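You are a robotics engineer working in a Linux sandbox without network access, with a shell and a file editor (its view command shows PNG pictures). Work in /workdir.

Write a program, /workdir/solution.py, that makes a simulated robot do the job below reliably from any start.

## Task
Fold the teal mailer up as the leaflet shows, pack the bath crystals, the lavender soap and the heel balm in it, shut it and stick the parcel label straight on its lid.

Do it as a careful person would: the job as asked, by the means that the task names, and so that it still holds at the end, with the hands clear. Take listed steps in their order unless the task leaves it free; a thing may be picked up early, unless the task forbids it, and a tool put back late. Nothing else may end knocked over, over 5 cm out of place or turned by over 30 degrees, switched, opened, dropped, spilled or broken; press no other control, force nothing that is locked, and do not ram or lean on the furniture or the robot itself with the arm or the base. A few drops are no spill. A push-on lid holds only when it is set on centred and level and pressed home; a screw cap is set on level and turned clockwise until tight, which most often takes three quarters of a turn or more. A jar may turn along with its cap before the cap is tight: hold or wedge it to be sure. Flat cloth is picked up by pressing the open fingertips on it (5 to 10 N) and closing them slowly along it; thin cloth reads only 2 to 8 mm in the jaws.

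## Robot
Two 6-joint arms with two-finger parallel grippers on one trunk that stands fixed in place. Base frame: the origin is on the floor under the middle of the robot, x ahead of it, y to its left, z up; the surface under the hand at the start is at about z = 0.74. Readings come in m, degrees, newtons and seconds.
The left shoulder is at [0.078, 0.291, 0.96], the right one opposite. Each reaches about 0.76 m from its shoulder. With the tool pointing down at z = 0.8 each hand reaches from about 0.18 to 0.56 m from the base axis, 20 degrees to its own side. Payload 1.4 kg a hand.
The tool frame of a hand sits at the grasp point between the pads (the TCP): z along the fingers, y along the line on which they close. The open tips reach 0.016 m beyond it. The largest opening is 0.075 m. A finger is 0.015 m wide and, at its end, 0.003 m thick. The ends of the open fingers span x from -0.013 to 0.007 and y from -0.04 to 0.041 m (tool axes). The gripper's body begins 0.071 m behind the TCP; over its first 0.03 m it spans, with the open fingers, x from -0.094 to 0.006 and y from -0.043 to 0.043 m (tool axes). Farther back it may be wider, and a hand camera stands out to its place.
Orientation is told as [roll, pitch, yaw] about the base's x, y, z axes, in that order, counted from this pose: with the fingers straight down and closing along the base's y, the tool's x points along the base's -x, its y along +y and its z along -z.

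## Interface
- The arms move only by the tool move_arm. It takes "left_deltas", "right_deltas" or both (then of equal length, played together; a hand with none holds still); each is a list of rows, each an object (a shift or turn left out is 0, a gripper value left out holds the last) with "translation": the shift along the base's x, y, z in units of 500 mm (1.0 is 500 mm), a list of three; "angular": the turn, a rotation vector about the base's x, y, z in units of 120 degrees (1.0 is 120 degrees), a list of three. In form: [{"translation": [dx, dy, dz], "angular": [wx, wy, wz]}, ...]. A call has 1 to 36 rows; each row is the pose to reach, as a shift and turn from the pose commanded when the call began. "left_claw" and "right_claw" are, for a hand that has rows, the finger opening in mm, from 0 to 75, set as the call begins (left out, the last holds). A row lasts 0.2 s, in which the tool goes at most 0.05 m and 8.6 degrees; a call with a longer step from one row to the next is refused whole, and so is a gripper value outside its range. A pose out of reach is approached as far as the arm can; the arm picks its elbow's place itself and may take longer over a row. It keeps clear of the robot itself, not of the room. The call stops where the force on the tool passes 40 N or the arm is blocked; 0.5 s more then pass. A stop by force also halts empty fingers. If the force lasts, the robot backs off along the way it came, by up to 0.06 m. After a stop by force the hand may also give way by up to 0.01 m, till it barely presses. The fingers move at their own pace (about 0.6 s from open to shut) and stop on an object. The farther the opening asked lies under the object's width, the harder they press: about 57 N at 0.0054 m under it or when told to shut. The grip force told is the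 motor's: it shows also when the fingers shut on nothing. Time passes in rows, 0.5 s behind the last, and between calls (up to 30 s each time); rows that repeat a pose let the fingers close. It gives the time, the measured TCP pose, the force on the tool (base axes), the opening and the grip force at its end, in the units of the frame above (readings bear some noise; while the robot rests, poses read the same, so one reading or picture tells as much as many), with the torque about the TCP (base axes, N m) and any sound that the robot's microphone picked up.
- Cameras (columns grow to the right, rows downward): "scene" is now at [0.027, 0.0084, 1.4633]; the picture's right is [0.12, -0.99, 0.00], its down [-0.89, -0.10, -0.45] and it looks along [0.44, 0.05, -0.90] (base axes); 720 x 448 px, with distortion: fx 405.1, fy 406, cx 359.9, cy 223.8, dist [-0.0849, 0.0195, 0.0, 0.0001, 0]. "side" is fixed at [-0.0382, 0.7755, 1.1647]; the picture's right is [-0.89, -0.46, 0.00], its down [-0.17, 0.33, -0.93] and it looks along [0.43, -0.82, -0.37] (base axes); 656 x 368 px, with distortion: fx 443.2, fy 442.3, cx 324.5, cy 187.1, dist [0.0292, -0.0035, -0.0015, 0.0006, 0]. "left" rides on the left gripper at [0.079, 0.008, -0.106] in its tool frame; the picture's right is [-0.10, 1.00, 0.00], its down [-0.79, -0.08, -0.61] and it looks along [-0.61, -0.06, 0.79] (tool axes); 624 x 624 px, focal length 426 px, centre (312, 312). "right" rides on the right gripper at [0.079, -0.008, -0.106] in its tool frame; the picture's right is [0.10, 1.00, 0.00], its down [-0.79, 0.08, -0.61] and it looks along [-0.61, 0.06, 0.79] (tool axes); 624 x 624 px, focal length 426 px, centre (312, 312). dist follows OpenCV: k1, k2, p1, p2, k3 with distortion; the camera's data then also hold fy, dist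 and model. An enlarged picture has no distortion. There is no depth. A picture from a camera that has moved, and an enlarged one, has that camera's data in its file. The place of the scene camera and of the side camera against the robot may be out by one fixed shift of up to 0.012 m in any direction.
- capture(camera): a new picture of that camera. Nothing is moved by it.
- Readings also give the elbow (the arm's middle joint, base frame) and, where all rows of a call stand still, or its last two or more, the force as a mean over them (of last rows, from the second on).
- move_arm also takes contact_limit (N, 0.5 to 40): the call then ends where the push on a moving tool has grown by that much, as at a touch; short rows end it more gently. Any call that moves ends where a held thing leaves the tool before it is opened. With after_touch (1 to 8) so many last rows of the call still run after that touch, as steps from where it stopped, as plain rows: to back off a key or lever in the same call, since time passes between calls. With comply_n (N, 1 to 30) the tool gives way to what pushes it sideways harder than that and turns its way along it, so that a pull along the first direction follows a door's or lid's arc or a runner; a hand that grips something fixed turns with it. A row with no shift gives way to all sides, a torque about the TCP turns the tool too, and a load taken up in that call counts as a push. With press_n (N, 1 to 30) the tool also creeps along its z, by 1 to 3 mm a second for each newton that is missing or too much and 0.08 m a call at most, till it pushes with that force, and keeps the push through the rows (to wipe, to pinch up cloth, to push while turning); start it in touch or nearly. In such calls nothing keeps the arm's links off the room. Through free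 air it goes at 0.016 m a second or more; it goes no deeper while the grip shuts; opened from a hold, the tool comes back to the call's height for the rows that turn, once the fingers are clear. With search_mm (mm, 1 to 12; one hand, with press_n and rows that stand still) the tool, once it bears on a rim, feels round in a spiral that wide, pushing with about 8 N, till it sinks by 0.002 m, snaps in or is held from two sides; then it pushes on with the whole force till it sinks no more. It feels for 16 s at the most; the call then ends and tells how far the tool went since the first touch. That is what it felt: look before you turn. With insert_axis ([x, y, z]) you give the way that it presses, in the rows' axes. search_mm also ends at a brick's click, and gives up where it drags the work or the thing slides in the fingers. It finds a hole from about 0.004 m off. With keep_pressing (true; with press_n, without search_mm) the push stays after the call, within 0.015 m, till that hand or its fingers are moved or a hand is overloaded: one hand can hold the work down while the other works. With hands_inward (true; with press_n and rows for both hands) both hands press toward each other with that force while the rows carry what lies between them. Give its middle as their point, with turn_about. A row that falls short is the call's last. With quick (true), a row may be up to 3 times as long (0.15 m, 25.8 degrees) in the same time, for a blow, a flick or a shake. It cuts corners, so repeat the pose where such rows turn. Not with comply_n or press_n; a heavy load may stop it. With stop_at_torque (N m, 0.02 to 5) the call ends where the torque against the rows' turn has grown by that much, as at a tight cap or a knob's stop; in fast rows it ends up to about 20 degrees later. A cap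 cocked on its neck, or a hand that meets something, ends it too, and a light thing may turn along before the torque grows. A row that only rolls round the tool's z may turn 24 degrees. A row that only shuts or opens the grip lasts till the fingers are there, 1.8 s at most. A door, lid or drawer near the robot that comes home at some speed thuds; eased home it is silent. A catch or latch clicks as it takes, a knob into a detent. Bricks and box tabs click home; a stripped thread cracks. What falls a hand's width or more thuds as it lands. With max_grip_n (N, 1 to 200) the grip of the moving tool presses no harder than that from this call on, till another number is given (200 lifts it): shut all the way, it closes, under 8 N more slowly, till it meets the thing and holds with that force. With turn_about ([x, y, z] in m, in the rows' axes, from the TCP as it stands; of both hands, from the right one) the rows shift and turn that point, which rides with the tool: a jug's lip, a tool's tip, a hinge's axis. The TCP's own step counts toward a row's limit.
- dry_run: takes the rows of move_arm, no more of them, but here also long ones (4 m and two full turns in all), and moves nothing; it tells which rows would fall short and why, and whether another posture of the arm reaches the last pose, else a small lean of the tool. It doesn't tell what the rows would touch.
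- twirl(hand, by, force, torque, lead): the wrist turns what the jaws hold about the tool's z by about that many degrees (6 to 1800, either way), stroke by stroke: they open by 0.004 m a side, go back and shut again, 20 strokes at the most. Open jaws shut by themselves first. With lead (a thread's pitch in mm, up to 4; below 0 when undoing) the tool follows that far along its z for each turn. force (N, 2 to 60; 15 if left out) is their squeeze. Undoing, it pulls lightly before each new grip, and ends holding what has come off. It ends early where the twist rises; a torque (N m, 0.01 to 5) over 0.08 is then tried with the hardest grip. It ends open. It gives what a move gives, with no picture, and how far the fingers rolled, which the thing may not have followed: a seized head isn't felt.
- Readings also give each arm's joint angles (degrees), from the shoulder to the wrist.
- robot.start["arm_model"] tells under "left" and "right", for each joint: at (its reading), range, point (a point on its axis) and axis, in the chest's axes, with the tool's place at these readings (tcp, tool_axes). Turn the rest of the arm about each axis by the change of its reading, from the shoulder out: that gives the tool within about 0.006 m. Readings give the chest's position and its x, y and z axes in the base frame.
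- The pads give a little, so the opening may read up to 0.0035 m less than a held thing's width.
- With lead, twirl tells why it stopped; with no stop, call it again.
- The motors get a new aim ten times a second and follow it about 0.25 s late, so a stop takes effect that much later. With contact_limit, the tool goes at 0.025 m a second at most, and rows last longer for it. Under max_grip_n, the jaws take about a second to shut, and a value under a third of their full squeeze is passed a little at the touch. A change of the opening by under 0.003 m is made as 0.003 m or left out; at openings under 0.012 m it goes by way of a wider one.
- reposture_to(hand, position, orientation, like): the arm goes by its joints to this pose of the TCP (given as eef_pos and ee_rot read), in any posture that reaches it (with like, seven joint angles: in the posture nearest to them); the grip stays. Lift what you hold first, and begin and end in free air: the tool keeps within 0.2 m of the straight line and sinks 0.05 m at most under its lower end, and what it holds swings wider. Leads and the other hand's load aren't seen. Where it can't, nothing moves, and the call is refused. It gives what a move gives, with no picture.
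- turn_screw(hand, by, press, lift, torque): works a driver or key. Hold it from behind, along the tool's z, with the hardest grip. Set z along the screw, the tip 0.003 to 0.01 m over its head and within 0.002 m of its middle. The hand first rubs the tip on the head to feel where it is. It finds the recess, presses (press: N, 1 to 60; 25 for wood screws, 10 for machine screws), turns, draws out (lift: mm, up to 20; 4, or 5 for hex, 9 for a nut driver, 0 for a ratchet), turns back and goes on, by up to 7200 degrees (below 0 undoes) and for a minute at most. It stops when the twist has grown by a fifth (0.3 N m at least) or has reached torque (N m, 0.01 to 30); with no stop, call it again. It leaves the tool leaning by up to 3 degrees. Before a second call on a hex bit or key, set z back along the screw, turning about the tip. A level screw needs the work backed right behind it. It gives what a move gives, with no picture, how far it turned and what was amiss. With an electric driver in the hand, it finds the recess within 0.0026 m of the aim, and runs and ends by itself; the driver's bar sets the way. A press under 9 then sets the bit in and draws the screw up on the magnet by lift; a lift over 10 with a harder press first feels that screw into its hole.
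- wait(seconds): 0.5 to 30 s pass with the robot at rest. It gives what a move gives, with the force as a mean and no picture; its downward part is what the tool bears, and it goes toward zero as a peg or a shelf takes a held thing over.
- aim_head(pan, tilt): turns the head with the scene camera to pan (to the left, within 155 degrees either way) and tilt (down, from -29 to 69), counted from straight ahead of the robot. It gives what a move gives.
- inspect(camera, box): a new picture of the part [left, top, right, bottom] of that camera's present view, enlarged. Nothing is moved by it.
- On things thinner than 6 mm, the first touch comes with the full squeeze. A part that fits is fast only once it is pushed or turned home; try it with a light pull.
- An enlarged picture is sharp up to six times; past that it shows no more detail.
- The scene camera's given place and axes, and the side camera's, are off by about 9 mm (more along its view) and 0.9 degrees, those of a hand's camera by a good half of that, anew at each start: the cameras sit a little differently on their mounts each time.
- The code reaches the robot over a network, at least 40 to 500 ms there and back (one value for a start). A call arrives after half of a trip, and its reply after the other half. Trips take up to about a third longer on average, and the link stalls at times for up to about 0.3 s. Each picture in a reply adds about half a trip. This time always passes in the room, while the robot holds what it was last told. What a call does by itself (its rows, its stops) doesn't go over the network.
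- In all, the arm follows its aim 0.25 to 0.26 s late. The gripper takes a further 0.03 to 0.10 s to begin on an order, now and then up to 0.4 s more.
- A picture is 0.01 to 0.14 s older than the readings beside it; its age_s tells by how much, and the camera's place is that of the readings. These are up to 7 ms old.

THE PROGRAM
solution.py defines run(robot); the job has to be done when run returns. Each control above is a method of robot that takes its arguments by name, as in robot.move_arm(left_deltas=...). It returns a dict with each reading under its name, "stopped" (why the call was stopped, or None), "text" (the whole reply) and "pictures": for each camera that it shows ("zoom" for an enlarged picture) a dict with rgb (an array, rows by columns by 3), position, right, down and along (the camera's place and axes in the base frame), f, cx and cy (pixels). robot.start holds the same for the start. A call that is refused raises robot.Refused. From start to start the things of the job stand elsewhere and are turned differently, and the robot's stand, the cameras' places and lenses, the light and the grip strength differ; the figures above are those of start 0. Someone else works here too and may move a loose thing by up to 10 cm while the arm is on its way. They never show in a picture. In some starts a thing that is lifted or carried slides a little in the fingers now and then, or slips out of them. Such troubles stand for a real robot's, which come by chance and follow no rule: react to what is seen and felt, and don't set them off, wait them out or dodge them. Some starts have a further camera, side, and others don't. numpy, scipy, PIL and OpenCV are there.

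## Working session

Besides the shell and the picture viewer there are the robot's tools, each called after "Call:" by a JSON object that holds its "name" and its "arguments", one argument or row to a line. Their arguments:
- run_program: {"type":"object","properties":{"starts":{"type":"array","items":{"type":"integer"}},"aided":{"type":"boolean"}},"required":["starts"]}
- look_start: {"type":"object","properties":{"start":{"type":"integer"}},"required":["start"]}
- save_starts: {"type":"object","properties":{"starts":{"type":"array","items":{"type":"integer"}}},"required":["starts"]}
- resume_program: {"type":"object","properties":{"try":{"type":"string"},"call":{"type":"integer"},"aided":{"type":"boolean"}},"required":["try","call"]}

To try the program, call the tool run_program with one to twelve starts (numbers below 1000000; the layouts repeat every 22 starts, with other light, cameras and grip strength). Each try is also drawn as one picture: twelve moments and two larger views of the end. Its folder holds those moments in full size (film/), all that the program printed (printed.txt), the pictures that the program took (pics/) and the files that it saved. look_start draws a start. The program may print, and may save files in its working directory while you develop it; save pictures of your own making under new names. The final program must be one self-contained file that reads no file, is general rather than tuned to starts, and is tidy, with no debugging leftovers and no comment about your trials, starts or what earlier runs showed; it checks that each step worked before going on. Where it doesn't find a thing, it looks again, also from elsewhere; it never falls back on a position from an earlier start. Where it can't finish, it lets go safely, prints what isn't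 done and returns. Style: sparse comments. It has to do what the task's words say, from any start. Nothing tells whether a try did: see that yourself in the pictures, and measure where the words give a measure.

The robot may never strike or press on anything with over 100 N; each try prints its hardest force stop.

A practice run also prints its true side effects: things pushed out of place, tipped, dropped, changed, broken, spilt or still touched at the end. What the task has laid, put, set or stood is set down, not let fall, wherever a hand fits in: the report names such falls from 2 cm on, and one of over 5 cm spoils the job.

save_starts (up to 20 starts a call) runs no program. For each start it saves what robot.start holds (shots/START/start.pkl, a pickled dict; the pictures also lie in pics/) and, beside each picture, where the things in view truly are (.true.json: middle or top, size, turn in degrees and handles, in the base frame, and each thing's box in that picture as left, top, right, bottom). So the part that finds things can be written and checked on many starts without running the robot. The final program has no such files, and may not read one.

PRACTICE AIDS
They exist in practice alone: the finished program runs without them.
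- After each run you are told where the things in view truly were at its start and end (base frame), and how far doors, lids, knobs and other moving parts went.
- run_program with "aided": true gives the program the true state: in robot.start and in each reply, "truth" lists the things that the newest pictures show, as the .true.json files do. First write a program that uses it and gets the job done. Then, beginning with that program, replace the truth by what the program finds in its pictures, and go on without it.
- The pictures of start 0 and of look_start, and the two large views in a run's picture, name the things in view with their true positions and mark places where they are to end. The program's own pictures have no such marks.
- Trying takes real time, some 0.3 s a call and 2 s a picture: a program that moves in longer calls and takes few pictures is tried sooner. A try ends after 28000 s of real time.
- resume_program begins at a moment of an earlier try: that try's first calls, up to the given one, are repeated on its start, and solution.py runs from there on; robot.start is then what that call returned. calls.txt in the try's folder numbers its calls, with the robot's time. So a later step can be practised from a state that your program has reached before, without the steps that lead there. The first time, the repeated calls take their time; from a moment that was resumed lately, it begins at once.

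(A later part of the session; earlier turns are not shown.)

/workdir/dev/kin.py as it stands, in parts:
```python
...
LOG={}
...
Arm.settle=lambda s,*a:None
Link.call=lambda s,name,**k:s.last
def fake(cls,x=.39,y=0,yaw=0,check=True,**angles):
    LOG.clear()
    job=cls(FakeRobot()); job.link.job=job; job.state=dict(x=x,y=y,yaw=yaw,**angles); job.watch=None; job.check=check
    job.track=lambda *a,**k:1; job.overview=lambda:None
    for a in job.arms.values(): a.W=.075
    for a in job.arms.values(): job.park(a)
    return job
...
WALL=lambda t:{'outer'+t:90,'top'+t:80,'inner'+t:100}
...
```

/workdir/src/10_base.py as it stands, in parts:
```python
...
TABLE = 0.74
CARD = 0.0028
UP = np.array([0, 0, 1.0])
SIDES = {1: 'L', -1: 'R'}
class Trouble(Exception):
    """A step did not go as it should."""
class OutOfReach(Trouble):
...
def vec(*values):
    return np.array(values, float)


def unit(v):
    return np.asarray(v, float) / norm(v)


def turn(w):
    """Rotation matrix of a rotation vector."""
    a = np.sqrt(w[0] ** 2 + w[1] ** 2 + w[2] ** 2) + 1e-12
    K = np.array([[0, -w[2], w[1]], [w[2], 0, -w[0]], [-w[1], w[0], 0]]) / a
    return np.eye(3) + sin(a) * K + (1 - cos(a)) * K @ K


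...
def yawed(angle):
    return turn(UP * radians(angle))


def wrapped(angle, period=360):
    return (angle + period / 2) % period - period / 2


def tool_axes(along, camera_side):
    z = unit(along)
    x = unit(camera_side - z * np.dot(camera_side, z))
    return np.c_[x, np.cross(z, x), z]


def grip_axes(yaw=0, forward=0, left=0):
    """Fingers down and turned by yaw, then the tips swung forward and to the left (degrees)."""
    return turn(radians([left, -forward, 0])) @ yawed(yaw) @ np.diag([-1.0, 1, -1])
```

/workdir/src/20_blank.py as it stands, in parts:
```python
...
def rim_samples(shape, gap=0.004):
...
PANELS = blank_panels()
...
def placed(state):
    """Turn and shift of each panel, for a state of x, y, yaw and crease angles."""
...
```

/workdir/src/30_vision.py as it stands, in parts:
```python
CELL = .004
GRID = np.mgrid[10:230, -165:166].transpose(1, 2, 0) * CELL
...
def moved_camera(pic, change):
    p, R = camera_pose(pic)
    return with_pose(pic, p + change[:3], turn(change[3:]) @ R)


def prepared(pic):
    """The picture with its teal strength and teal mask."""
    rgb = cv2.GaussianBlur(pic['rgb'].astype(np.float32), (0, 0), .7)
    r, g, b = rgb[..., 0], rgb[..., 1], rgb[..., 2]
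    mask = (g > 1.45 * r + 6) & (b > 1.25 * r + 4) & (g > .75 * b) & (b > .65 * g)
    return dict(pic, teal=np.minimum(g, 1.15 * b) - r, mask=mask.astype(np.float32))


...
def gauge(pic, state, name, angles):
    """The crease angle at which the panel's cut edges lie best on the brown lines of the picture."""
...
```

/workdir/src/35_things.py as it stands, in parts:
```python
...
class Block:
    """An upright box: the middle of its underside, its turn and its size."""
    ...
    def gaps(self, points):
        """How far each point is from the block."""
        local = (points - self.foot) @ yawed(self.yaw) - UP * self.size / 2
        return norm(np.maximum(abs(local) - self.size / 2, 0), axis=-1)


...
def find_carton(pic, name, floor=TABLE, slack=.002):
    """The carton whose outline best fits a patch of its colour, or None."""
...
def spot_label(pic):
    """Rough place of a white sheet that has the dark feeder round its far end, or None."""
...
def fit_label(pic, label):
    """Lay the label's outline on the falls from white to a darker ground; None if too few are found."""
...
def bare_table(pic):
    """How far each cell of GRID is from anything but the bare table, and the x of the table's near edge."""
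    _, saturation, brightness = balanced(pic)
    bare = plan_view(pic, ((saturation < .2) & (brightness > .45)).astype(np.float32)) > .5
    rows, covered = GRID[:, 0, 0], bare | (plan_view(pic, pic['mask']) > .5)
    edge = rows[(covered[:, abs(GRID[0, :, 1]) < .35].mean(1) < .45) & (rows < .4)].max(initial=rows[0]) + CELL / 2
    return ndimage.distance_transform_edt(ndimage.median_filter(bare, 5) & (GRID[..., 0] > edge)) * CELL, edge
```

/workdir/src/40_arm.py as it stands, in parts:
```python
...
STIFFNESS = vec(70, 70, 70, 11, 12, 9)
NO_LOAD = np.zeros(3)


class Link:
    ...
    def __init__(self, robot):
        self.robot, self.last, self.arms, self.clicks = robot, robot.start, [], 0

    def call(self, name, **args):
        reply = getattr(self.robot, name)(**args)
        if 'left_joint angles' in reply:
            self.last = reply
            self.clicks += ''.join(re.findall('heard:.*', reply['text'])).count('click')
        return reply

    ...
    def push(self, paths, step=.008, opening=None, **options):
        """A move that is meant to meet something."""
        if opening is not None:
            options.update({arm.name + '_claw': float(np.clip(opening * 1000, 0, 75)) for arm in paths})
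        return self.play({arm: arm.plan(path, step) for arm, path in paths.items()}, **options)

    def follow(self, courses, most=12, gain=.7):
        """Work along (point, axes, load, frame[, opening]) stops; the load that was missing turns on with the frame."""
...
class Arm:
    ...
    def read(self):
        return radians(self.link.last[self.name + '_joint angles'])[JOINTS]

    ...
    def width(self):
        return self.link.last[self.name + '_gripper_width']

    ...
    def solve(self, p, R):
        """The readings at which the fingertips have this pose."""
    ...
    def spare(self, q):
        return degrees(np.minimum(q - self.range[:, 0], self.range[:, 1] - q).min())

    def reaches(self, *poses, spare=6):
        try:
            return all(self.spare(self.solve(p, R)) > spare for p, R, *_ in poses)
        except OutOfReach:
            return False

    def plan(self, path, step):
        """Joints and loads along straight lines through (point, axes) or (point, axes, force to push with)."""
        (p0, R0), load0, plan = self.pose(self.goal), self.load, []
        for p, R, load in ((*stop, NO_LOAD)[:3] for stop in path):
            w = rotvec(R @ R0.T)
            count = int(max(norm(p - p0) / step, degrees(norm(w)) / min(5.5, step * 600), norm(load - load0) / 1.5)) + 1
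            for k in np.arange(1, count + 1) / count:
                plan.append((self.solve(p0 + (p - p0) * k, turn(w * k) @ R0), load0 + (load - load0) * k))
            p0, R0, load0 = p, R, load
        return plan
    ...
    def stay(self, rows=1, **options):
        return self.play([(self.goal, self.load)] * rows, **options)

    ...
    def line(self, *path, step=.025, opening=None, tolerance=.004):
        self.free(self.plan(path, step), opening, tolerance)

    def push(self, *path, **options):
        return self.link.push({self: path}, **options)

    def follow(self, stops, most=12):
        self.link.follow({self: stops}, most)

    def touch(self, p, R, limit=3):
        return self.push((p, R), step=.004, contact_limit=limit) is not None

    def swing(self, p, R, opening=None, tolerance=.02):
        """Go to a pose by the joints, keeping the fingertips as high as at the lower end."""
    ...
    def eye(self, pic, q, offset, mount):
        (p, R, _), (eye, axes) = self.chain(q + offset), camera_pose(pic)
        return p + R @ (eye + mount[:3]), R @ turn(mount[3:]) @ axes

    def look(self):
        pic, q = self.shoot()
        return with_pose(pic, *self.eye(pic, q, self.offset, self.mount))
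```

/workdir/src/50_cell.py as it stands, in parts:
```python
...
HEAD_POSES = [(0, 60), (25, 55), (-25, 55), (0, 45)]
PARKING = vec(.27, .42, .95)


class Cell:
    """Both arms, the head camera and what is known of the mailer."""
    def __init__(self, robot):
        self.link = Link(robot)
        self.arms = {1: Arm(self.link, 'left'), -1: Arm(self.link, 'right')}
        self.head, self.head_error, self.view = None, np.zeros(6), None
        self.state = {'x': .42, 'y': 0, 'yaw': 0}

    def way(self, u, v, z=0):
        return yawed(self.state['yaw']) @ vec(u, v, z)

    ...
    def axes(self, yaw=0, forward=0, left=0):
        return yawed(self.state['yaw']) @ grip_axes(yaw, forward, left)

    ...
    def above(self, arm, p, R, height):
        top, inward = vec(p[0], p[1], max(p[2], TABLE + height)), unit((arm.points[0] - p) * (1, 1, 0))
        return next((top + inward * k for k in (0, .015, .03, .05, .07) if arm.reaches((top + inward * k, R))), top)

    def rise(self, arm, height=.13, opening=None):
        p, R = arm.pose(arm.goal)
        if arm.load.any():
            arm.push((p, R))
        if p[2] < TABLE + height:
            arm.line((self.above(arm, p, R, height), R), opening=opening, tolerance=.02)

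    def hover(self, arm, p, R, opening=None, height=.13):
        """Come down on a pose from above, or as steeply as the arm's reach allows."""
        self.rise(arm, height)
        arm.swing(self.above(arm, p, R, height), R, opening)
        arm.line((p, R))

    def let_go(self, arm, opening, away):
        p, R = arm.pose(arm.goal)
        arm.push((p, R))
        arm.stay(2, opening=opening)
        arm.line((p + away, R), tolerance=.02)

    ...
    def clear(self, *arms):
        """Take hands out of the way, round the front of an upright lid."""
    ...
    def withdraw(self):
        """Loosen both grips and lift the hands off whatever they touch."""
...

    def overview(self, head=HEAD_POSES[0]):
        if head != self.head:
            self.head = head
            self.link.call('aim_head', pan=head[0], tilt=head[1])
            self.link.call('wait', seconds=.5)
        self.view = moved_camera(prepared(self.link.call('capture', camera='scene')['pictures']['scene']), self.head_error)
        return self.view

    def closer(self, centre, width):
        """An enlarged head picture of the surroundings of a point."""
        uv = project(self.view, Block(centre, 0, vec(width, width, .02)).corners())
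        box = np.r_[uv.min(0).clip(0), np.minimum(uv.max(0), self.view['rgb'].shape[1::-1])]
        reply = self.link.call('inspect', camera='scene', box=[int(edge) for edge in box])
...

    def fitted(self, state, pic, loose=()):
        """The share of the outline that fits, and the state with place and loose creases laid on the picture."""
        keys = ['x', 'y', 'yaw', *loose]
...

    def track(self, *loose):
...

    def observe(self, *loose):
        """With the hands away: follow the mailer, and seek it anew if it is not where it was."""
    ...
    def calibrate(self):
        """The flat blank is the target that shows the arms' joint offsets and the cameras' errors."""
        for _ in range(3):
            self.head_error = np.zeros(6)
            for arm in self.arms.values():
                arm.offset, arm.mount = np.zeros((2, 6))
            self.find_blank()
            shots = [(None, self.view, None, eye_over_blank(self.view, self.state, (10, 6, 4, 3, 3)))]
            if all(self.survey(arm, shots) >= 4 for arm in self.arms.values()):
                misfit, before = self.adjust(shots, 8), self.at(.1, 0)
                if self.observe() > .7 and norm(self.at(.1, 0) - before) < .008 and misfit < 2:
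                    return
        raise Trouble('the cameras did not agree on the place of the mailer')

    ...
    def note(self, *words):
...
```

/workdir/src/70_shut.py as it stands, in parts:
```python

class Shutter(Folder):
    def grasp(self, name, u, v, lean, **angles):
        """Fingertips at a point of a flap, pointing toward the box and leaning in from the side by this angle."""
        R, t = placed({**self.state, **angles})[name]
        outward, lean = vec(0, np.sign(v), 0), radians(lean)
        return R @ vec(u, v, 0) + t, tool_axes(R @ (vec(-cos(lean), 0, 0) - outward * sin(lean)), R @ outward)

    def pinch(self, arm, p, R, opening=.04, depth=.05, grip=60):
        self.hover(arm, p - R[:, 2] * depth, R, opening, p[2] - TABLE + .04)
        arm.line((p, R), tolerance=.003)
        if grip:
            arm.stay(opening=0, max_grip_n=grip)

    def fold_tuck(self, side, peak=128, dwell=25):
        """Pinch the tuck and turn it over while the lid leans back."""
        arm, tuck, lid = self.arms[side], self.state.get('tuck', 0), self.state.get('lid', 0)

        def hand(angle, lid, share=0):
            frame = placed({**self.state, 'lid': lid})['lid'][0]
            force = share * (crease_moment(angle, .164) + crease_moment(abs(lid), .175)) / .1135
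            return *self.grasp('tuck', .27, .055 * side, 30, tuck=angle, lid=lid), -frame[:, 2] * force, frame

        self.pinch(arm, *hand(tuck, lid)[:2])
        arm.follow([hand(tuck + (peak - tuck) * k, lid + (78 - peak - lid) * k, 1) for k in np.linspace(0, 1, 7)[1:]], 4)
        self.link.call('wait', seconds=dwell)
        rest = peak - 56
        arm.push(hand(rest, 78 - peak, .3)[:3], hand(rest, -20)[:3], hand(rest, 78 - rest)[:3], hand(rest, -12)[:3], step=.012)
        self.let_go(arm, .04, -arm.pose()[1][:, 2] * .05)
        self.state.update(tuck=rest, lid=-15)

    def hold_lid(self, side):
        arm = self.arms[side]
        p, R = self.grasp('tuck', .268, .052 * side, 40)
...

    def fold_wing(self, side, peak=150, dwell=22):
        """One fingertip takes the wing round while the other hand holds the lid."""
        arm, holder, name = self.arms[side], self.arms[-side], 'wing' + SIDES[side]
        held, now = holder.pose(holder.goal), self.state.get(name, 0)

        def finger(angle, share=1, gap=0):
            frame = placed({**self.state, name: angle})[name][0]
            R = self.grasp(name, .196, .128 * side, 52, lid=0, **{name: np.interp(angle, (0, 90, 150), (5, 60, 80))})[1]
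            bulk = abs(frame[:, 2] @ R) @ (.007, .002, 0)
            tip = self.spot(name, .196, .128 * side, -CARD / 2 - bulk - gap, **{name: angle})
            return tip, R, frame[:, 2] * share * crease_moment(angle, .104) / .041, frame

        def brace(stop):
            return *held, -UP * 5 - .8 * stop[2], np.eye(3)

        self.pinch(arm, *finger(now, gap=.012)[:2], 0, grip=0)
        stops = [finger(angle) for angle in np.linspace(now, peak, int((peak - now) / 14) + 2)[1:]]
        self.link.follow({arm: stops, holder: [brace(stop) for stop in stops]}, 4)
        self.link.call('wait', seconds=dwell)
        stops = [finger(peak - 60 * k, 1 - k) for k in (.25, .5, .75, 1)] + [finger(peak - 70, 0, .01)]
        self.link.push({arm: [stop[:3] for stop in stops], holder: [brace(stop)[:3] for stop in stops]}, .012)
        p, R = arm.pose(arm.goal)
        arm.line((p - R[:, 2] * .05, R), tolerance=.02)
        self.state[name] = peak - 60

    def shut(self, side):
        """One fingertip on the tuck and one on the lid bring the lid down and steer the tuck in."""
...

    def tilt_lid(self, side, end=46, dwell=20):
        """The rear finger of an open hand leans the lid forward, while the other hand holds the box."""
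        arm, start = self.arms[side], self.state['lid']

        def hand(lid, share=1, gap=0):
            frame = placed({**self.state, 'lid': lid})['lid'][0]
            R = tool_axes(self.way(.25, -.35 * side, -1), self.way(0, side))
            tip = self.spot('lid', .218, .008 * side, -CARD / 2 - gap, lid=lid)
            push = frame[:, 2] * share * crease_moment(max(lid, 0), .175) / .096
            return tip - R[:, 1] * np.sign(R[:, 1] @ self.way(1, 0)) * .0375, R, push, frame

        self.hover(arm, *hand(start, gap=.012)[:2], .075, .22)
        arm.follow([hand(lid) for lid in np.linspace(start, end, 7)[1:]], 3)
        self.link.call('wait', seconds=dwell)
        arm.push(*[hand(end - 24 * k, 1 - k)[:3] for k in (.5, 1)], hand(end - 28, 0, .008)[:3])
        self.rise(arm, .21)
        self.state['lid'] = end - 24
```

```bash
cd /workdir && cat > src/60_fold.py <<'E'


def crease_moment(angle, length):
    return length * (.22 + .013 * angle)


class Folder(Cell):
    """Turns the flat blank into an open box."""

    def angle(self, name):
        """Look how far a crease is folded."""
        self.observe()
        if self.state.get(name, 0) > 30:
            angle, score = gauge(self.view, self.state, name, np.arange(-10., 125, 2))
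            self.state[name] = angle if score > .1 else 10
        self.state = self.fitted(self.state, self.view, [name] * int(self.state.get(name, 0) < 45))[1]
        self.note('angle', name, self.state[name])
        return self.state[name]

    def land(self, arm, p, R, opening):
        self.hover(arm, p + UP * .015, R, opening)
        if not arm.touch(p - UP * .012, R):
            raise Trouble('the card was not felt under the fingers')

    def pin(self, side, u, v):
        """Hold the blank down with both fingertips of one hand, which leans away from the other."""
        arm = self.arms[side]
        self.land(arm, self.at(u, v * side, CARD + .003), self.axes(-90 * side, 0, -30 * side), .075)
        arm.push((*arm.pose(), -UP * 20))
        arm.stay(4, press_n=25, keep_pressing=True, insert_axis=[0, 0, -1])
        self.track()

    def slide(self, x, y):
        """Drag the blank square to a place, with the fingertips of each hand on a side wall."""
        origin, spin, courses = self.at(0, 0), -self.state['yaw'], {}
        shift = vec(x, y, TABLE) - origin
        shares = np.r_[0, np.linspace(0, 1, int((norm(shift) + .14 * abs(radians(spin))) / .025) + 2)[1:], 1, 1]
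        for side, arm in self.arms.items():
            p = self.at(-.02, .135 * side, CARD)

            def course(lean):
                return [(origin + shift * k + yawed(spin * k) @ (p - origin), yawed(spin * k) @ self.axes(0, lean),
                         -UP * 6, np.eye(3)) for k in shares]

            courses[arm] = arm.choose(course, (12, 22, 32, 0))
            self.hover(arm, p + UP * .008, courses[arm][0][1], .05)
        self.link.follow(courses, 4)
        self.state.update(x=x, y=y, yaw=0)
        self.link.push({arm: [course[-1][:2]] for arm, course in courses.items()})

    def bring(self, x, y, slack=.01):
        def there():
            self.observe()
            return np.hypot(self.state['x'] - x, self.state['y'] - y) < slack and abs(self.state['yaw']) < 3.5

        self.until('the blank is not in its working place', there, lambda: self.slide(x, y), 4)

    def crease(self, arm, name, point):
        """A point on the crease of a lying panel, the way out over the panel, and along the crease from the arm."""
        hinge, along = self.at(*point), self.way(*PANELS[name][2])
        return hinge, np.cross(UP, along), along * np.sign(along @ (hinge - arm.points[0]))

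    def pry(self, arm, name, point, radius, leans):
        """Raise a lying panel a little: one fingertip pins its neighbour, the other grips its edge and tilts up."""
        hinge, out, away = self.crease(arm, name, point)
        slip = (.075 - radius) / 2

        def stroke(lean):
            def hand(tilt, opening=.075, force=0, lift=0, shift=0):
                R = tool_axes(out * sin(radians(tilt)) - UP * cos(radians(tilt)) + away * lean, -away)
                pivot = hinge + out * (shift - slip) + UP * (CARD + lift)
                return pivot + R[:, 1] * np.sign(R[:, 1] @ out) * opening / 2, R, -UP * force

            return [hand(-2, lift=.012), hand(-2), hand(-1, force=20),
                    *[hand(tilt, radius + .004, 20) for tilt in (-1, -1, -1, -1, 0, 1, 2, 3, 4, 12)], hand(30, radius, 20, shift=slip),
                    hand(30, .075, 12, shift=slip), hand(25, shift=slip), hand(-2, lift=.03)]

        path, caught = arm.choose(stroke, leans), 0
        self.hover(arm, *path[0][:2], .075)
        for _ in range(4):
            arm.push(*path[1:3])
            arm.push(*path[3:-3], step=.004, opening=radius - .02, max_grip_n=17)
            caught += arm.width() > radius - .012
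            arm.push(*path[-3:], opening=.075, step=.012)
            if caught == 2:
                break
        self.note('pry', name, caught, _ + 1)
        self.state[name] = 13

    def turn_over(self, arm, name, point, radius, length, tilt, peak):
        """Get the outer finger under a raised panel and lay the panel over until its crease has set."""
        hinge, out, away = self.crease(arm, name, point)
        start, inside = self.state[name], radius - .011
        along = -out * sin(radians(tilt)) - UP * cos(radians(tilt))
        depth = min(.011, (radius * sin(radians(start)) - .007) / cos(radians(tilt)))
        angles = np.linspace(start, peak, int((peak - start) / 11) + 2)

        def course(lean):
            R = tool_axes(along + away * lean, -away)

            def finger(r, angle, past=0, share=0, inward=0):
                frame = turn(np.cross(out, UP) * radians(angle))
                tip = hinge + frame @ out * r + along * past - R[:, 1] * np.sign(R[:, 1] @ out) * .02
                return tip, R, frame @ (UP - out * inward) * share * crease_moment(angle, length) / r, frame

            return [finger(radius + .014, max(start - 9, 7)), finger(radius + .003, start, depth),
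                    *[finger(radius - .001, a, depth, 1, .4) if a < 90 - tilt else finger(inside, a, 0, 1) for a in angles],
                    *[finger(inside, a, 0, k) for a, k in zip(np.linspace(peak, .5 * peak, 5), (1, .7, .4, .1, 0))],
                    finger(radius + .025, .5 * peak - 25)]

        stops = arm.choose(course, (.28, .4, .55))
        self.hover(arm, *stops[0][:2], .04)
        arm.push(stops[1][:3], step=.006)
        arm.follow(stops[2:-6])
        self.link.call('wait', seconds=DWELL)
        arm.push(*[stop[:3] for stop in stops[-6:]], step=.012)
        self.state[name] = peak - 58

    def stand_up(self, side, name, point, radius, length, leans, pin, tilt, peak):
        def work():
            if self.state[name] < 9:
                self.pry(self.arms[side], name, point, radius, leans)
            else:
                self.pin(-side, *pin)
                self.turn_over(self.arms[side], name, point, radius, length, tilt, peak)

        self.until(f'the {name} does not stand', lambda: self.angle(name) > peak - 68, work, 5)

    def twist(self, side, peak=152):
        """Pinch a front ear from above and turn it in about its crease."""
        arm, name = self.arms[side], 'front ear' + SIDES[side]

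        def hand(angle, lift=0):
            R, t = placed({**self.state, name: angle})[name]
            return R @ vec(-.089 - lift, .135 * side, 0) + t, tool_axes(R[:, 0], -side * R[:, 1])

        self.pin(-side, .02, .13)
        now = self.state[name]
        start, rest = max(now, 30), peak - 58
        self.hover(arm, hand(now, .04)[0], hand(start)[1], .036)
        arm.line((hand(now)[0], hand(start)[1]), tolerance=.003)
        arm.push(hand(start), step=.004, opening=0, max_grip_n=30)
        self.nip(arm, CARD, 30)
        arm.follow([(*hand(a), NO_LOAD, np.eye(3)) for a in np.linspace(start, peak, int((peak - start) / 25) + 2)[1:]], 5)
        self.link.call('wait', seconds=DWELL)
        arm.push(*[hand(a) for a in np.linspace(peak, rest, 5)], step=.012)
        arm.stay(2, opening=.03)
        arm.line(hand(rest, .06), tolerance=.02)
        self.state[name] = rest

    def raise_back(self, side):
        """The hands take turns at the back ears; the one of this side ends holding the wall up and the mailer down."""
        def hand(who, angle, end, down=0):
            name = 'back ear' + SIDES[who]
            return self.spot(name, .093, .134 * who, **{'back': angle, name: 90}), self.axes(0, angle - end + 43), -UP * down

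        now = self.state.get('back', 0)
        turns = [(who, end) for who, end in ((side, 27), (-side, 55), (side, 87)) if end > now + 10]
        for count, (who, end) in enumerate(turns):
            arm, other = self.arms[who], self.arms[-who]
            p, R, _ = hand(who, now, end)
            self.hover(arm, p + UP * .04, R, .03)
            arm.line((p, R), tolerance=.003)
            self.nip(arm, CARD, 60)
            if count:
                self.let_go(other, .03, -other.pose()[1][:, 2] * .05)
                self.clear(other)
            arm.push(*[hand(who, a, end, np.interp(a, (0, 25, 45), (0, 2, 6))) for a in np.linspace(now, end, 5)], step=.005)
            self.state['back'] = now = end
        self.arms[side].push(hand(side, 87, 87, 11))

    def roll(self, side):
        """The inner finger curls the side wall up and over, the outer one props it, the palm presses the tabs home."""
        arm = self.arms[side]

        def hand(v, z, tilt, opening, inward=0, down=0, lean=.8):
            """The inner fingertip at v and z (mm)."""
            across = self.way(0, side * cos(radians(tilt)), -sin(radians(tilt)))
            R = tool_axes(self.way(lean, -side * sin(radians(tilt)), -cos(radians(tilt))), self.way(-1, 0))
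            tip = self.at(.012, side * v / 1000, z / 1000)
            return tip + across * opening / 2000, R, self.way(0, -side * inward, -down), np.eye(3), opening / 1000

        def straddle(angle, tilt, down, lean=.8):
            """The inner fingertip on the inner wall, which hangs at this angle below level."""
            v, z = 90 - 45 * cos(radians(angle)), 66 - 45 * sin(radians(angle))
            return hand(v, z, tilt, (99.5 - v) / cos(radians(tilt)), 2.5, down, lean)

        self.hover(arm, *hand(243, 8, 45, 0)[:2], 0)
        arm.push(hand(220, 7, 45, 0)[:2], step=.005)
        arm.follow([hand(214, 22, 45, 0, 1, -1), hand(207, 44, 45, 0, 1, -1.5), hand(193, 69, 45, 20, 1, -1.5),
                    hand(174, 88, 45, 40, 1.5, -1), hand(153, 100, 45, 58, 1.5, -.5), hand(130, 104, 45, 72, 1.5),
                    hand(108, 101, 45, 72, 2), hand(88, 93, 45, 72, 2, .5), hand(70, 85, 45, 66, 2, 1),
                    hand(54, 78, 35, 57, 2.5, 1.5), straddle(0, 22, 2), straddle(20, 15, 2.5),
                    straddle(40, 10, 2.5), straddle(58, 5, 2, .9), straddle(74, 0, 1.5, 1)], 3)
        clicks = self.link.clicks
        for grip in (9, 7, 5, 9):
            arm.push(hand(90, 25, 0, 9, lean=1)[:3], opening=0, max_grip_n=57)
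            arm.push(hand(90, 19, 0, 9, lean=1)[:3], max_grip_n=35)
            arm.push(hand(90, 14, 0, 9, 0, 8, 1)[:3])
            arm.push(hand(90, 12, 0, 9, 0, 10, 1)[:3], max_grip_n=grip)
            arm.stay(3)
            self.note('seat', arm.width(), self.link.clicks - clicks)
            if self.link.clicks > clicks:
                break
        arm.push(hand(86, 7, 0, 16, 0, 11, 1)[:3], opening=.016, max_grip_n=200)
        arm.stay(2)
        self.let_go(arm, .03, UP * .07)
        if self.link.clicks == clicks:
            raise Trouble('the tabs of a side wall did not click home')
        self.state.update({name + SIDES[side]: 90 for name in ('outer', 'top', 'inner', 'front ear', 'back ear')}, front=90, back=90)

    def clamp(self, side, u, force=10):
        """Pinch a finished side wall and bear down on it."""
        arm, p, R = self.arms[side], self.at(u, .0947 * side, .04), self.axes(0, 33)
        self.hover(arm, p + UP * .04, R, .035)
        arm.line((p, R), tolerance=.003)
        self.nip(arm, .0095, 40)
        arm.push((p, R, -UP * force))

    def shift_box(self, x, y):
        def there():
            self.observe()
            return np.hypot(self.state['x'] - x, self.state['y'] - y) < .012 and abs(self.state['yaw']) < 3

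        def work():
            side = 1 if self.state['y'] + y > -.02 else -1
            self.clamp(side, -.02, 0)
            self.state.update(x=x, y=y, yaw=0)
            self.arms[side].line((self.at(-.02, .0947 * side, .04), self.axes(0, 33)), step=.01, tolerance=.003)
            self.let_go(self.arms[side], .035, UP * .05)

        self.until('the box is not in its working place', there, work)

    def fold(self, x, y):
        self.bring(x, y)
        self.stand_up(1, 'front', (-.059, .055), .063, .19, (0, .2, .4), (.052, .075), 27, 141)
        for side in SIDES:
            name = 'front ear' + SIDES[side]
            self.until(f'the {name} is not folded in', lambda: self.angle(name) > 82, lambda: self.twist(side))
        self.bring(x, y, .018)
        for side in SIDES:
            self.stand_up(side, 'back ear' + SIDES[side], (.085, .095 * side), .054, .059, (.3, .42, .55, .7), (.02, .13), 33, 152)
        self.bring(x, y, .015)
        for side, arm in self.arms.items():
            name = 'inner' + SIDES[side]
            self.until(f'the {name} wall does not lift', lambda: self.angle(name) > 9,
                       lambda: self.pry(arm, name, (0, .168 * side), .0605, (.25, .4, .55)))
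        self.raise_back(-1)
        self.track()
        self.roll(1)
        self.clear(self.arms[1])
        self.let_go(self.arms[-1], .02, UP * .05)
        self.observe()
        self.clamp(1, .005)
        self.track()
        self.roll(-1)
        self.clear(self.arms[-1])
        self.let_go(self.arms[1], .035, UP * .05)
        if self.observe('lid') < .7:
            raise Trouble('the walls do not stand as they should')
E
python3 - <<'E'
p='/workdir/src/50_cell.py'; s=open(p).read()
s=s.replace('''    def let_go(self''','''    def nip(self, arm, thickness, grip):
        """Shut the jaws, and make sure that they hold something of this thickness."""
        for _ in range(6):
            before = arm.width()
            arm.stay(2, opening=0, max_grip_n=grip)
            if abs(arm.width() - before) < .0006:
                break
        if not max(thickness - .005, .001) < arm.width() < thickness + .004:
            raise Trouble(f'the {arm.name} hand has no proper hold')

    def let_go(self''')
s=s.replace('''    def overview(self''','''    def until(self, complaint, done, work, tries=3):
        """Repeat a piece of work until it is seen to be done."""
        while not done():
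            if not tries:
                raise Trouble(complaint)
            tries -= 1
            try:
                work()
            except Trouble as trouble:
                self.note('TROUBLE', trouble)
                self.withdraw()

    def overview(self''')
s=s.replace('''        if head != self.head:
            self.head = head
''','''        if (head, self.link.moves) == self.taken:
            return self.view
        if head != self.taken[0]:
''').replace('''        self.view = moved_camera(prepared(self.link.call('capture', camera='scene')['pictures']['scene']), self.head_error)
''','''        self.view = moved_camera(prepared(self.link.call('capture', camera='scene')['pictures']['scene']), self.head_error)
        self.taken = head, self.link.moves
''').replace("self.head, self.head_error, self.view = None, np.zeros(6), None","self.head_error, self.view, self.taken = np.zeros(6), None, (None, 0)")
s=s.replace('''            self.head_error = np.zeros(6)
            for arm''','''            self.head_error, self.taken = np.zeros(6), (None, 0)
            for arm''')
s=s.replace('PARKING = vec(.27, .42, .95)','PARKING = vec(.27, .42, .95)\nDWELL = 22')
open(p,'w').write(s)
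p='/workdir/src/40_arm.py'; s=open(p).read()
s=s.replace("self.robot, self.last, self.arms, self.clicks = robot, robot.start, [], 0","self.robot, self.last, self.arms, self.clicks, self.moves = robot, robot.start, [], 0, 0")
s=s.replace('''        reply = getattr(self.robot, name)(**args)
''','''        reply = getattr(self.robot, name)(**args)
        self.moves += name == 'move_arm'
''')
s=s.replace('''    def reaches(self, *poses, spare=6):
        try:
            return all(self.spare(self.solve(p, R)) > spare for p, R, *_ in poses)
        except OutOfReach:
            return False
''','''    def reaches(self, *poses, spare=6):
        """Whether the joints have room at all these poses, and the hand's camera keeps off the trunk."""
        try:
            cameras = [p + R @ CAMERA for p, R, *_ in poses]
            return all(x > .195 or z > .88 for x, _, z in cameras) and all(self.spare(self.solve(p, R)) > spare for p, R, *_ in poses)
        except OutOfReach:
            return False

    def choose(self, path, options):
        """The path of the first option that is within reach all along."""
        for stops in map(path, options):
            if self.reaches(*stops):
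                return stops
        raise OutOfReach(f'the {self.name} hand cannot reach {np.round(stops[0][0], 3)}')
''')
s=s.replace("NO_LOAD = np.zeros(3)\n","NO_LOAD = np.zeros(3)\nCAMERA = vec(.078, 0, -.126)\n")
open(p,'w').write(s)
p='/workdir/src/10_base.py'; s=open(p).read()
s=s.replace("return np.asarray(v, float) / norm(v)","return np.asarray(v, float) / (norm(v) + 1e-12)")
open(p,'w').write(s)

p='/workdir/src/70_shut.py'; s=open(p).read()
s=s.replace('''class Shutter(Folder):
''','''class Shutter(Folder):
    """Folds the lid's flaps and shuts the box."""

''')
s=s.replace('''        if grip:
            arm.stay(opening=0, max_grip_n=grip)
''','''        if grip:
            self.nip(arm, CARD, grip)
''')
s=s.replace("def fold_tuck(self, side, peak=128, dwell=25)","def fold_tuck(self, side, peak=128)").replace("def fold_wing(self, side, peak=150, dwell=22)","def fold_wing(self, side, peak=141)").replace("def tilt_lid(self, side, end=46, dwell=20)","def tilt_lid(self, side, end=46)").replace("seconds=dwell","seconds=DWELL")
s=s.replace('''        self.pinch(arm, *hand(tuck, lid)[:2])
        arm.follow(''','''        self.clamp(-side, -.04)
        self.pinch(arm, hand(tuck, lid)[0], hand(min(max(tuck, 18), 70), lid)[1])
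        arm.follow(''')
s=s.replace('''        self.state.update(tuck=rest, lid=-15)
''','''        self.state.update(tuck=rest, lid=-15)
        self.clear(arm)
        self.let_go(self.arms[-side], .035, UP * .05)
''')
s=s.replace('''        held, now = holder.pose(holder.goal), self.state.get(name, 0)
''','''        self.hold_lid(-side)
        held, now = holder.pose(holder.goal), self.state.get(name, 0)
''')
s=s.replace("        self.state[name] = peak - 60\n","""        self.state[name] = peak - 50
        self.clear(arm)
        self.let_go(holder, .04, -held[1][:, 2] * .05)
""")
s=s.replace("tip = self.spot('lid', .218, .008 * side,","tip = self.spot('lid', .218, .06 * side,")
s=s.replace('''        self.hover(arm, *hand(start, gap=.012)[:2], .075, .22)
''','''        self.clamp(-side, -.04)
        self.hover(arm, *hand(start, gap=.012)[:2], .075, .22)
''')
s=s.replace('''        self.state['lid'] = end - 24''','''        self.state['lid'] = end - 24
        self.clear(arm)
        self.let_go(self.arms[-side], .035, UP * .05)

    def close(self, x):
        def lid():
            self.observe('lid', 'tuck')
            return self.state['lid']

        for side in SIDES:
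            name = 'wing' + SIDES[side]
            self.shift_box(x, 0)
            self.until(f'the {name} is not folded', lambda: self.angle(name) > 84, lambda: self.fold_wing(side))
        self.until('the tuck is not folded', lambda: self.angle('tuck') > 62, lambda: self.fold_tuck(1))
        self.shift_box(x, 0)
        self.until('the lid does not lean forward', lambda: lid() > 14, lambda: self.tilt_lid(1))
        self.until('the lid is not shut', lambda: lid() > 86, lambda: self.shut(1), 1)
''')
open(p,'w').write(s)
E
cat > src/75_pack.py <<'E'


HAND = vec(*[(x, y, -back) for x, back in ((.007, 0), (-.007, 0), (.007, .04), (-.045, .04), (.007, .08), (-.045, .08),
                                           (-.095, .062), (-.095, .117)) for y in (-.048, 0, .048)],
           *[(x, y, -back) for x in (.06, .095) for y in (-.022, .022) for back in (.111, .141)])
BLANK_ZONE = [(-.122, .122, .149), (-.06, .06, .229), (.122, .292, .14)]
LOW_ZONE = BLANK_ZONE + [(-.03, .04, .265), (.06, .11, .185)]
HIGH_ZONE = BLANK_ZONE + [(-.1, .05, .32), (.04, .13, .21)]
PACKING = {'heel balm': -.041, 'bath crystals': .035, 'lavender soap': -.006}
LEAN = 30


def zone_gap(block, zone, x, y, yaw=0):
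    """How far a block is from the strips (u from, u to, half width) round a mailer at this place."""
    rim = block.foot * (1, 1, 0) + rim_samples(CORNERS[[0, 4, 6, 2], :2] * block.size[:2], .01)[0] @ yawed(block.yaw).T
    return min(Block(vec(x, y, 0) + yawed(yaw)[:, 0] * (a + b) / 2, yaw, vec(b - a, 2 * v, 0)).gaps(rim).min() for a, b, v in zone)


class Packer(Shutter):
    """Makes room on the table and puts the cartons in the box."""

    def see_label(self):
        self.clear()
        for head in HEAD_POSES:
            rough = spot_label(self.overview(head))
            label = rough and fit_label(self.closer(rough.foot, .16), rough)
            if label:
                self.feeder = Block(label.at(.02, 0, -FEEDER[2]), label.yaw, FEEDER + (.025, 0, .003))
                return label
        raise Trouble('the label was not found')

    def see_carton(self, name):
        self.clear()
        for head in HEAD_POSES:
            rough = find_carton(self.overview(head), name, slack=.003)
            if rough:
                return find_carton(self.closer(rough.foot, .16), name) or rough
        for arm in self.arms.values():
            carton = find_carton(arm.look(), name, slack=.003)
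            if carton:
                return carton
        raise Trouble(f'the {name} was not found')

    def sweep_gap(self, block, x, y):
        """How near the blank comes to a block on its way to a place."""
        start = vec(self.state['x'], self.state['y'], self.state['yaw'])
        return min(zone_gap(block, BLANK_ZONE, *(start + ((x, y, 0) - start) * k)) for k in np.linspace(0, 1, 7))

    def working_place(self):
        """Where the blank lies well on the table, in reach of both hands and clear of the feeder."""
        def cost(place):
            x, y = place
            room = min(zone_gap(self.feeder, HIGH_ZONE, x, y), self.sweep_gap(self.feeder, x, y) - .005)
            return 8 * max(.015 - room, 0) + 2 * abs(x - .39) + abs(y - .02)

        self.see_label()
        self.edge = bare_table(self.overview())[1]
        rows = [x for x in np.arange(.37, max(.42, self.edge + .091), .005) if x > self.edge + .085 and not .108 < x - self.edge < .14]
        return min(((x, y) for x in rows for y in np.arange(0, .121, .01)), key=cost)

    def in_the_way(self, carton, place, margin=.02):
        return bool(place) and min(zone_gap(carton, LOW_ZONE, *place), self.sweep_gap(carton, *place)) < margin

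    def grip(self, arm, carton, yaw, lean):
        """The pose that holds a carton across its width, if the hand can get there."""
        p, R = carton.foot + yawed(yaw) @ vec(-.005, 0, .008), yawed(yaw) @ grip_axes(0, lean)
        free = min(self.feeder.gaps(p + UP * lift + HAND @ R.T).min() for lift in (0, .02, .04, .06)) > .012
        if free and arm.reaches((p, R), (p + UP * .05, R), (self.above(arm, p, R, .13), R), spare=9):
            return p, R

    def stance(self, arm, carton, leans):
        """A yaw and a lean with which the hand can take the carton, or None."""
        outward = carton.foot - arm.points[0]
        yaws = sorted((carton.yaw, carton.yaw + 180), key=lambda yaw: -yawed(yaw)[:, 0] @ outward)
        return next(((yaw, lean) for lean in leans for yaw in yaws if self.grip(arm, carton, yaw, lean)), None)

    def pick(self, arm, name, carton, yaw, lean):
        p, R = self.grip(arm, carton, yaw, lean)
        self.hover(arm, p + UP * .05, R, .075)
        seen = find_carton(arm.look(), name, slack=.003)
        self.note('pick', name, carton.foot, carton.yaw, seen and seen.foot - carton.foot, seen and seen.yaw)
        pose = seen and norm(seen.foot - carton.foot) < .03 and self.grip(arm, seen, yaw + wrapped(seen.yaw - yaw, 180), lean)
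        if not pose:
            raise Trouble(f'the {name} is not where it was')
        p, R = pose
        arm.line((p + UP * .025, R), (p, R), step=.012, tolerance=.002)
        self.nip(arm, carton.size[1], 10)
        self.rise(arm)
        self.holding(arm, carton)

    def holding(self, arm, carton):
        if abs(arm.width() - carton.size[1]) > .006:
            raise Trouble('the carton slipped out of the fingers')

    def put(self, arm, carton, p, R, play):
        self.holding(arm, carton)
        arm.line((p + UP * .006, R), step=.012, tolerance=.002)
        arm.push((p, R, -UP))
        arm.stay(3, opening=carton.size[1] + play)
        arm.line((p + UP * .08, R), step=.015, tolerance=.02)

    def free_spot(self, arm, carton, lean, place):
        """The nearest place on the bare table that is out of the way and handy for packing."""
        room = bare_table(self.overview())[0]
        cells = GRID[::4, ::4][room[::4, ::4] > .07]
        for x, y in sorted(cells[cells[:, 1] * arm.side > .15], key=lambda cell: norm(cell - (.42, .38 * arm.side)))[:400]:
            yaw = degrees(np.arctan2(y - arm.points[0][1], x - arm.points[0][0]))
            spot = Block((x, y, TABLE), yaw, carton.size)
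            if not self.in_the_way(spot, place, .035) and self.grip(arm, spot, yaw, LEAN) and self.grip(arm, spot, yaw, lean):
                return spot
        raise Trouble('there is no free place for a carton')

    def drag(self, arm, carton):
        """Draw a far carton nearer with the fingertips on its top."""
        room = bare_table(self.overview())[0]
        heading = degrees(np.arctan2(*(carton.foot - arm.points[0])[1::-1]))
        top = carton.at(0, 0, carton.size[2])

        def free(shift):
            for k in np.linspace(0, 1, 6):
                rim = carton.foot + shift * k + rim_samples(CORNERS[[0, 4, 6, 2], :2] * (carton.size[:2] + .02), .01)[0] @ yawed(carton.yaw).T
                cells = np.round((rim[carton.gaps(rim) > .02, :2] - GRID[0, 0]) / CELL).astype(int)
                if (ndimage.map_coordinates(room, cells.T, order=0) == 0).any():
                    return False
            return True

        shifts = [-yawed(heading + angle)[:, 0] * length for length in np.arange(.04, .25, .02) for angle in (0, 20, -20, 40, -40, 60, -60)]
        shift = next((shift for shift in shifts if free(shift) and self.stance(
            arm, Block(carton.foot + shift * (1 - .025 / norm(shift)), carton.yaw, carton.size), (LEAN, 15, 0))), None)
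        if shift is None:
            raise Trouble('there is no room to draw a carton nearer')

        def course(lean):
            R = yawed(heading) @ grip_axes(0, lean)
            tip = top + UP * .007 * sin(radians(lean)) - R[:, 0] * (1, 1, 0) * .007
            return [(tip + UP * .02, R)] + [(tip + shift * k, R, -UP * 4, np.eye(3)) for k in (0, .25, .5, .75, 1, 1)]

        stops = arm.choose(course, (20, 30, 40, 50))
        self.hover(arm, *stops[0], .025)
        arm.follow(stops[1:], 2)

    def set_aside(self, name, carton, place=None):
        arm = self.arms[1 if carton.foot[1] > self.state['y'] else -1]
        stance = self.stance(arm, carton, (LEAN, 15, 0, 42))
        if not stance:
            return self.drag(arm, carton)
        spot = self.free_spot(arm, carton, stance[1], place)
        self.note('aside', name, stance, spot.foot)
        self.pick(arm, name, carton, *stance)
        p, R = self.grip(arm, spot, spot.yaw, stance[1])
        self.hover(arm, p + UP * .03, R)
        self.put(arm, carton, p, R, .016)

    def make_room(self, place):
        def blocking():
            cartons = sorted(((name, self.see_carton(name)) for name in CARTONS), key=lambda item: item[1].foot[0])
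            return next((item for item in cartons if self.in_the_way(item[1], place)), None)

        self.until('a carton lies in the way', lambda: not blocking(), lambda: self.set_aside(*blocking(), place), 8)

    def in_box(self, name):
        """Where a carton lies on the box's floor (u, v, yaw), or None."""
        self.observe()
        carton = find_carton(self.closer(self.at(0, 0), .24), name, TABLE + CARD, .004)
        if carton:
            u, v, _ = (carton.foot - self.at(0, 0)) @ yawed(self.state['yaw'])
            self.note('in box', name, u, v, wrapped(carton.yaw - self.state['yaw'], 180))
            if abs(u) < .04 and abs(v) < .08:
                return u, v, wrapped(carton.yaw - self.state['yaw'], 180)

    def enter(self, arm, v, opening=None):
        """Come over the open box from its side, in front of the lid."""
        R = self.axes(0, LEAN)
        self.rise(arm)
        arm.swing(self.at(-.035, .24 * arm.side, .13), R, opening)
        arm.line((self.at(-.03, v, .12), R), (self.at(-.006, v, .085), R), step=.02)
        return R

    def stow(self, name):
        carton = self.see_carton(name)
        arm = self.arms[1 if carton.foot[1] > self.state['y'] else -1]
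        stance = self.stance(arm, carton, [LEAN])
        if not stance:
            return self.set_aside(name, carton)
        self.pick(arm, name, carton, *stance)
        R = self.enter(arm, PACKING[name])
        self.put(arm, carton, self.at(-.005, PACKING[name], CARD + .008), R, .007)

    def spread(self, arm):
        """Part the first two cartons with the backs of the fingers, to make room for the third."""
        middle = PACKING['lavender soap']
        R = self.enter(arm, middle, 0)
        arm.line((self.at(-.004, middle, CARD + .007), R), step=.012, tolerance=.002)
        for opening in (.02, .03, .04, .05, .06):
            arm.stay(opening=opening)
        arm.stay(2, opening=.04)
        arm.line((self.at(-.005, middle, .09), R), tolerance=.02)

    def pack(self):
        first, second, last = PACKING

        def parted():
            right, left = self.in_box(first), self.in_box(second)
            return right and left and left[1] - right[1] > (CARTONS[first][0][1] + CARTONS[second][0][1]) / 2 + .058

        for name in PACKING:
            if name == last:
                self.until('there is no room for the last carton', parted, lambda: self.spread(self.arms[1]), 2)
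            self.until(f'the {name} is not in the mailer', lambda: self.in_box(name), lambda: self.stow(name), 6)
E
cat > src/80_label.py <<'E'


LID_TOP = .0655
LABEL_V = -.017


def pinch_axes(yaw, pitch, skew=0):
    """The jaws close on a sheet that runs away at this yaw and pitch; the camera is on the right."""
    sheet = yawed(yaw) @ turn(vec(0, radians(pitch), 0)) @ yawed(skew)
    return tool_axes(sheet[:, 0], -sheet[:, 1])


class Labeller(Packer):
    """Peels the label off the feeder and sticks it on the shut lid."""

    def peel(self, label):
        """Take the label by its overhang and lift it off; tells how the hand is turned against it."""
        arm = self.arms[-1]

        def path(skew):
            R = pinch_axes(label.yaw, 28, skew)
            return [(label.at(u - .04, 0, z), R, skew) for u, z in
                    ((-.04, .05), (-.035, .01), (0, 0), (.002, .02), (.008, .04), (.016, .06), (.02, .09), (-.02, .12))]

        stops = arm.choose(path, (0, -10, 10, -20, 20, -30))
        poses = [stop[:2] for stop in stops]
        self.hover(arm, *poses[0], .026)
        arm.line(poses[1], tolerance=.002)
        arm.line(poses[2], step=.008, tolerance=.0015)
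        arm.stay(8, opening=0, max_grip_n=15)
        arm.push(*poses[3:], step=.005)
        return stops[0][2]

    def lay(self, skew):
        """Lay the hanging label down from its far end, pin it with the other hand and draw the fingers out."""
        right, left = self.arms[-1], self.arms[1]
        R, upright = pinch_axes(self.state['yaw'], 24, skew), self.axes(-90, 0, -25)

        def at(u, z):
            return self.at(u, LABEL_V, LID_TOP + z)

        right.swing(at(-.024, .12), R)
        right.line((at(-.024, .075), R), tolerance=.002)
        right.push((at(-.024, .046), R), *[(at(.052 - .089 * cos(a), .089 * sin(a)), R) for a in radians([26, 20, 12, 6, 2.5])], step=.004)
        self.hover(left, at(.018, .012), upright, .05)
        left.push((at(.018, 0), upright, -UP * 10))
        left.stay(3)
        left.push((at(.018, .01), upright), (at(.005, .01), upright), (at(.005, 0), upright, -UP * 14))
        left.stay(2)
        p = at(-.037, .004) + R[:, 1] * np.sign(R[2, 1]) * .008
        right.push((p, R), opening=.016, step=.003)
        right.stay(3)
        right.push((p + self.way(-.016, 0), R), (p + self.way(-.035, 0, .003), R), step=.003)
        right.line((p + self.way(-.035, 0, .05), R), (p + self.way(-.02, -.15, .08), R), tolerance=.03)
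        self.clear()

    def rub(self):
        """Press the label down all over."""
        arm, R = self.arms[1], self.axes(-90, 0, -20)
        for count, (u, v) in enumerate((u, v) for u in (0, -.018, .018) for v in (0, -.026, .026)):
            p = self.at(u, LABEL_V + v, LID_TOP)
            if not count:
                self.hover(arm, p + UP * .01, R, .045)
            arm.push((p + UP * .008, R), (p, R), (p, R, -UP * 9), (p, R, -UP * 9), (p, R), (p + UP * .008, R))

    def label_on_lid(self):
        """Where the label lies on the lid (u, v, yaw), or None."""
        self.observe()
        label = fit_label(self.closer(self.at(0, 0, LID_TOP), .24), Block(self.at(0, LABEL_V, LID_TOP), self.state['yaw'], LABEL))
        if label:
            u, v, _ = (label.foot - self.at(0, 0)) @ yawed(self.state['yaw'])
            self.note('label', u, v, label.yaw - self.state['yaw'])
            return u, v, label.yaw - self.state['yaw']

    def stick(self):
        def work():
            self.lay(self.peel(self.see_label()))
            self.observe()
            self.rub()

        self.until('the label is not on the lid', self.label_on_lid, work, 2)
E
cat > dev/seq.py <<'E'
exec(open('/workdir/dev/kin.py').read())
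Cell.note=lambda *a:None
Cell.nip=lambda s,arm,t,g:setattr(arm,'W',t)
def sequence(job):
    L,R=job.arms[1],job.arms[-1]; at,way=job.at,job.way; S=job.state
    yield 'slide',lambda:(job.slide(S['x'],S['y']),job.clear())
    yield 'pry',lambda:(job.pry(L,'front',(-.059,.055),.063,(0,.2,.4)),job.clear(L))
    yield 'front',lambda:(job.pin(-1,.052,.075),job.turn_over(L,'front',(-.059,.055),.063,.19,27,141),job.clear())
    for s in (1,-1):
        S['front ear'+SIDES[s]]=0
        yield 'fe%d'%s,lambda:(job.twist(s),job.clear())
    for s in (1,-1):
        n='back ear'+SIDES[s]; A=job.arms[s]
        yield 'bp%d'%s,lambda:(job.pry(A,n,(.085,.095*s),.054,(.3,.42,.55,.7)),job.clear())
        S[n]=14
        yield 'be%d'%s,lambda:(job.pin(-s,.02,.13),job.turn_over(A,n,(.085,.095*s),.054,.059,33,152),job.clear())
    for s in (1,-1):
        yield 'in%d'%s,lambda:(job.pry(job.arms[s],'inner'+SIDES[s],(0,.168*s),.0605,(.25,.4,.55)),job.clear())
    yield 'back',lambda:job.raise_back(-1)
    def roll(s):
        try: job.roll(s)
        except OutOfReach: raise
        except Trouble: S.update(WALL(SIDES[s]))
    yield 'rollL',lambda:(roll(1),job.clear(L),job.let_go(R,.02,UP*.05),job.clear(R))
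    yield 'rollR',lambda:(job.clamp(1,.005),roll(-1),job.clear(R),job.let_go(L,.035,UP*.05),job.clear())
    S.update(y=S['y']/8,x=min(S['x'],.41))
    for s in (1,-1):
        yield 'enter%d'%s,lambda:(job.spread(job.arms[s]),job.clear())
    for s in (1,-1):
        yield 'wing%d'%s,lambda:(job.fold_wing(s),job.clear())
    yield 'tuck',lambda:(job.fold_tuck(1),job.clear())
    yield 'tilt',lambda:(job.tilt_lid(1),job.clear())
    yield 'shut',lambda:(job.shut(1),job.clear())
    yield 'lay',lambda:(job.lay(0),job.rub(),job.clear())
AFTER={'back':{'back':87},'rollL':WALL('L'),'rollR':WALL('R'),'wing1':{'wingL':90},'wing-1':{'wingR':90},'tuck':{'tuck':72,'lid':-15},'tilt':{'lid':22}}
def trial(x,y,yaw=0,watch=None):
    job=fake(Labeller,x,y,yaw,check=False,lid=0,tuck=0); job.watch=watch; out=[]; trial.job=job
    for name,f in sequence(job):
        LOG.update(gap=1,rows=0,calls=0,near={}); job.now=name
        try: f(); e='' if LOG['gap']>.03 else '%s:gap%.0f'%(name,LOG['gap']*1e3)
        except Trouble as err:
            e=name+':'+str(err).split()[1][0]+'(%.0f,%.0f,%.0f)'%tuple((vec(*str(err).split('[')[1][:-1].split())-job.at(0,0))*1e3)
            for a in job.arms.values(): a.goal=a.solve(vec(.27,.42*a.side,.95),grip_axes()); a.load=NO_LOAD
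        if e: out.append(e)
        job.state.update(AFTER.get(name,{}))
    return '%.2f %.2f %d '%(x,y,yaw)+' '.join(out)
if __name__=='__main__':
    from multiprocessing import Pool
    with Pool(os.cpu_count()) as p:
        for r in p.starmap(trial,[(x,y) for x in (.355,.38,.40,.425) for y in (-.01,.04,.08,.12)]): print(r)
E
sed -i 's/^Link.call=lambda s,name,\*\*k:s.last/Link.call=lambda s,name,**k:s.last/' dev/kin.py; time python3 dev/seq.py
```

```text
0.35 -0.01 0 tilt:gap19 lay:gap-4
0.35 0.04 0 tilt:gap18 lay:gap-4
0.35 0.08 0 front:l(-118,55,18) fe1:l(-127,135,130) fe-1:r(-127,-135,130) tilt:gap17 lay:gap-4
0.35 0.12 0 front:l(-118,55,18) fe1:l(-127,135,130) fe-1:r(-127,-135,130) tilt:gap17 lay:gap-4
0.38 -0.01 0 tilt:gap21 lay:gap-4
0.38 0.04 0 tilt:gap21 lay:gap-4
0.38 0.08 0 tilt:gap20 lay:gap-4
0.38 0.12 0 tilt:gap20 lay:gap-4
0.40 -0.01 0 tilt:gap23 lay:gap-4
0.40 0.04 0 tilt:gap23 lay:gap-4
0.40 0.08 0 tilt:gap22 lay:gap-4
0.40 0.12 0 tilt:gap22 lay:gap-4
0.42 -0.01 0 tilt:gap24 lay:gap-4
0.42 0.04 0 tilt:gap24 lay:gap-4
0.42 0.08 0 tilt:gap23 lay:gap-4
0.42 0.12 0 back:r(79,-105,97) tilt:gap23 lay:gap-4
real	0m32.650s
user	1m3.245s
sys	0m0.240s
```

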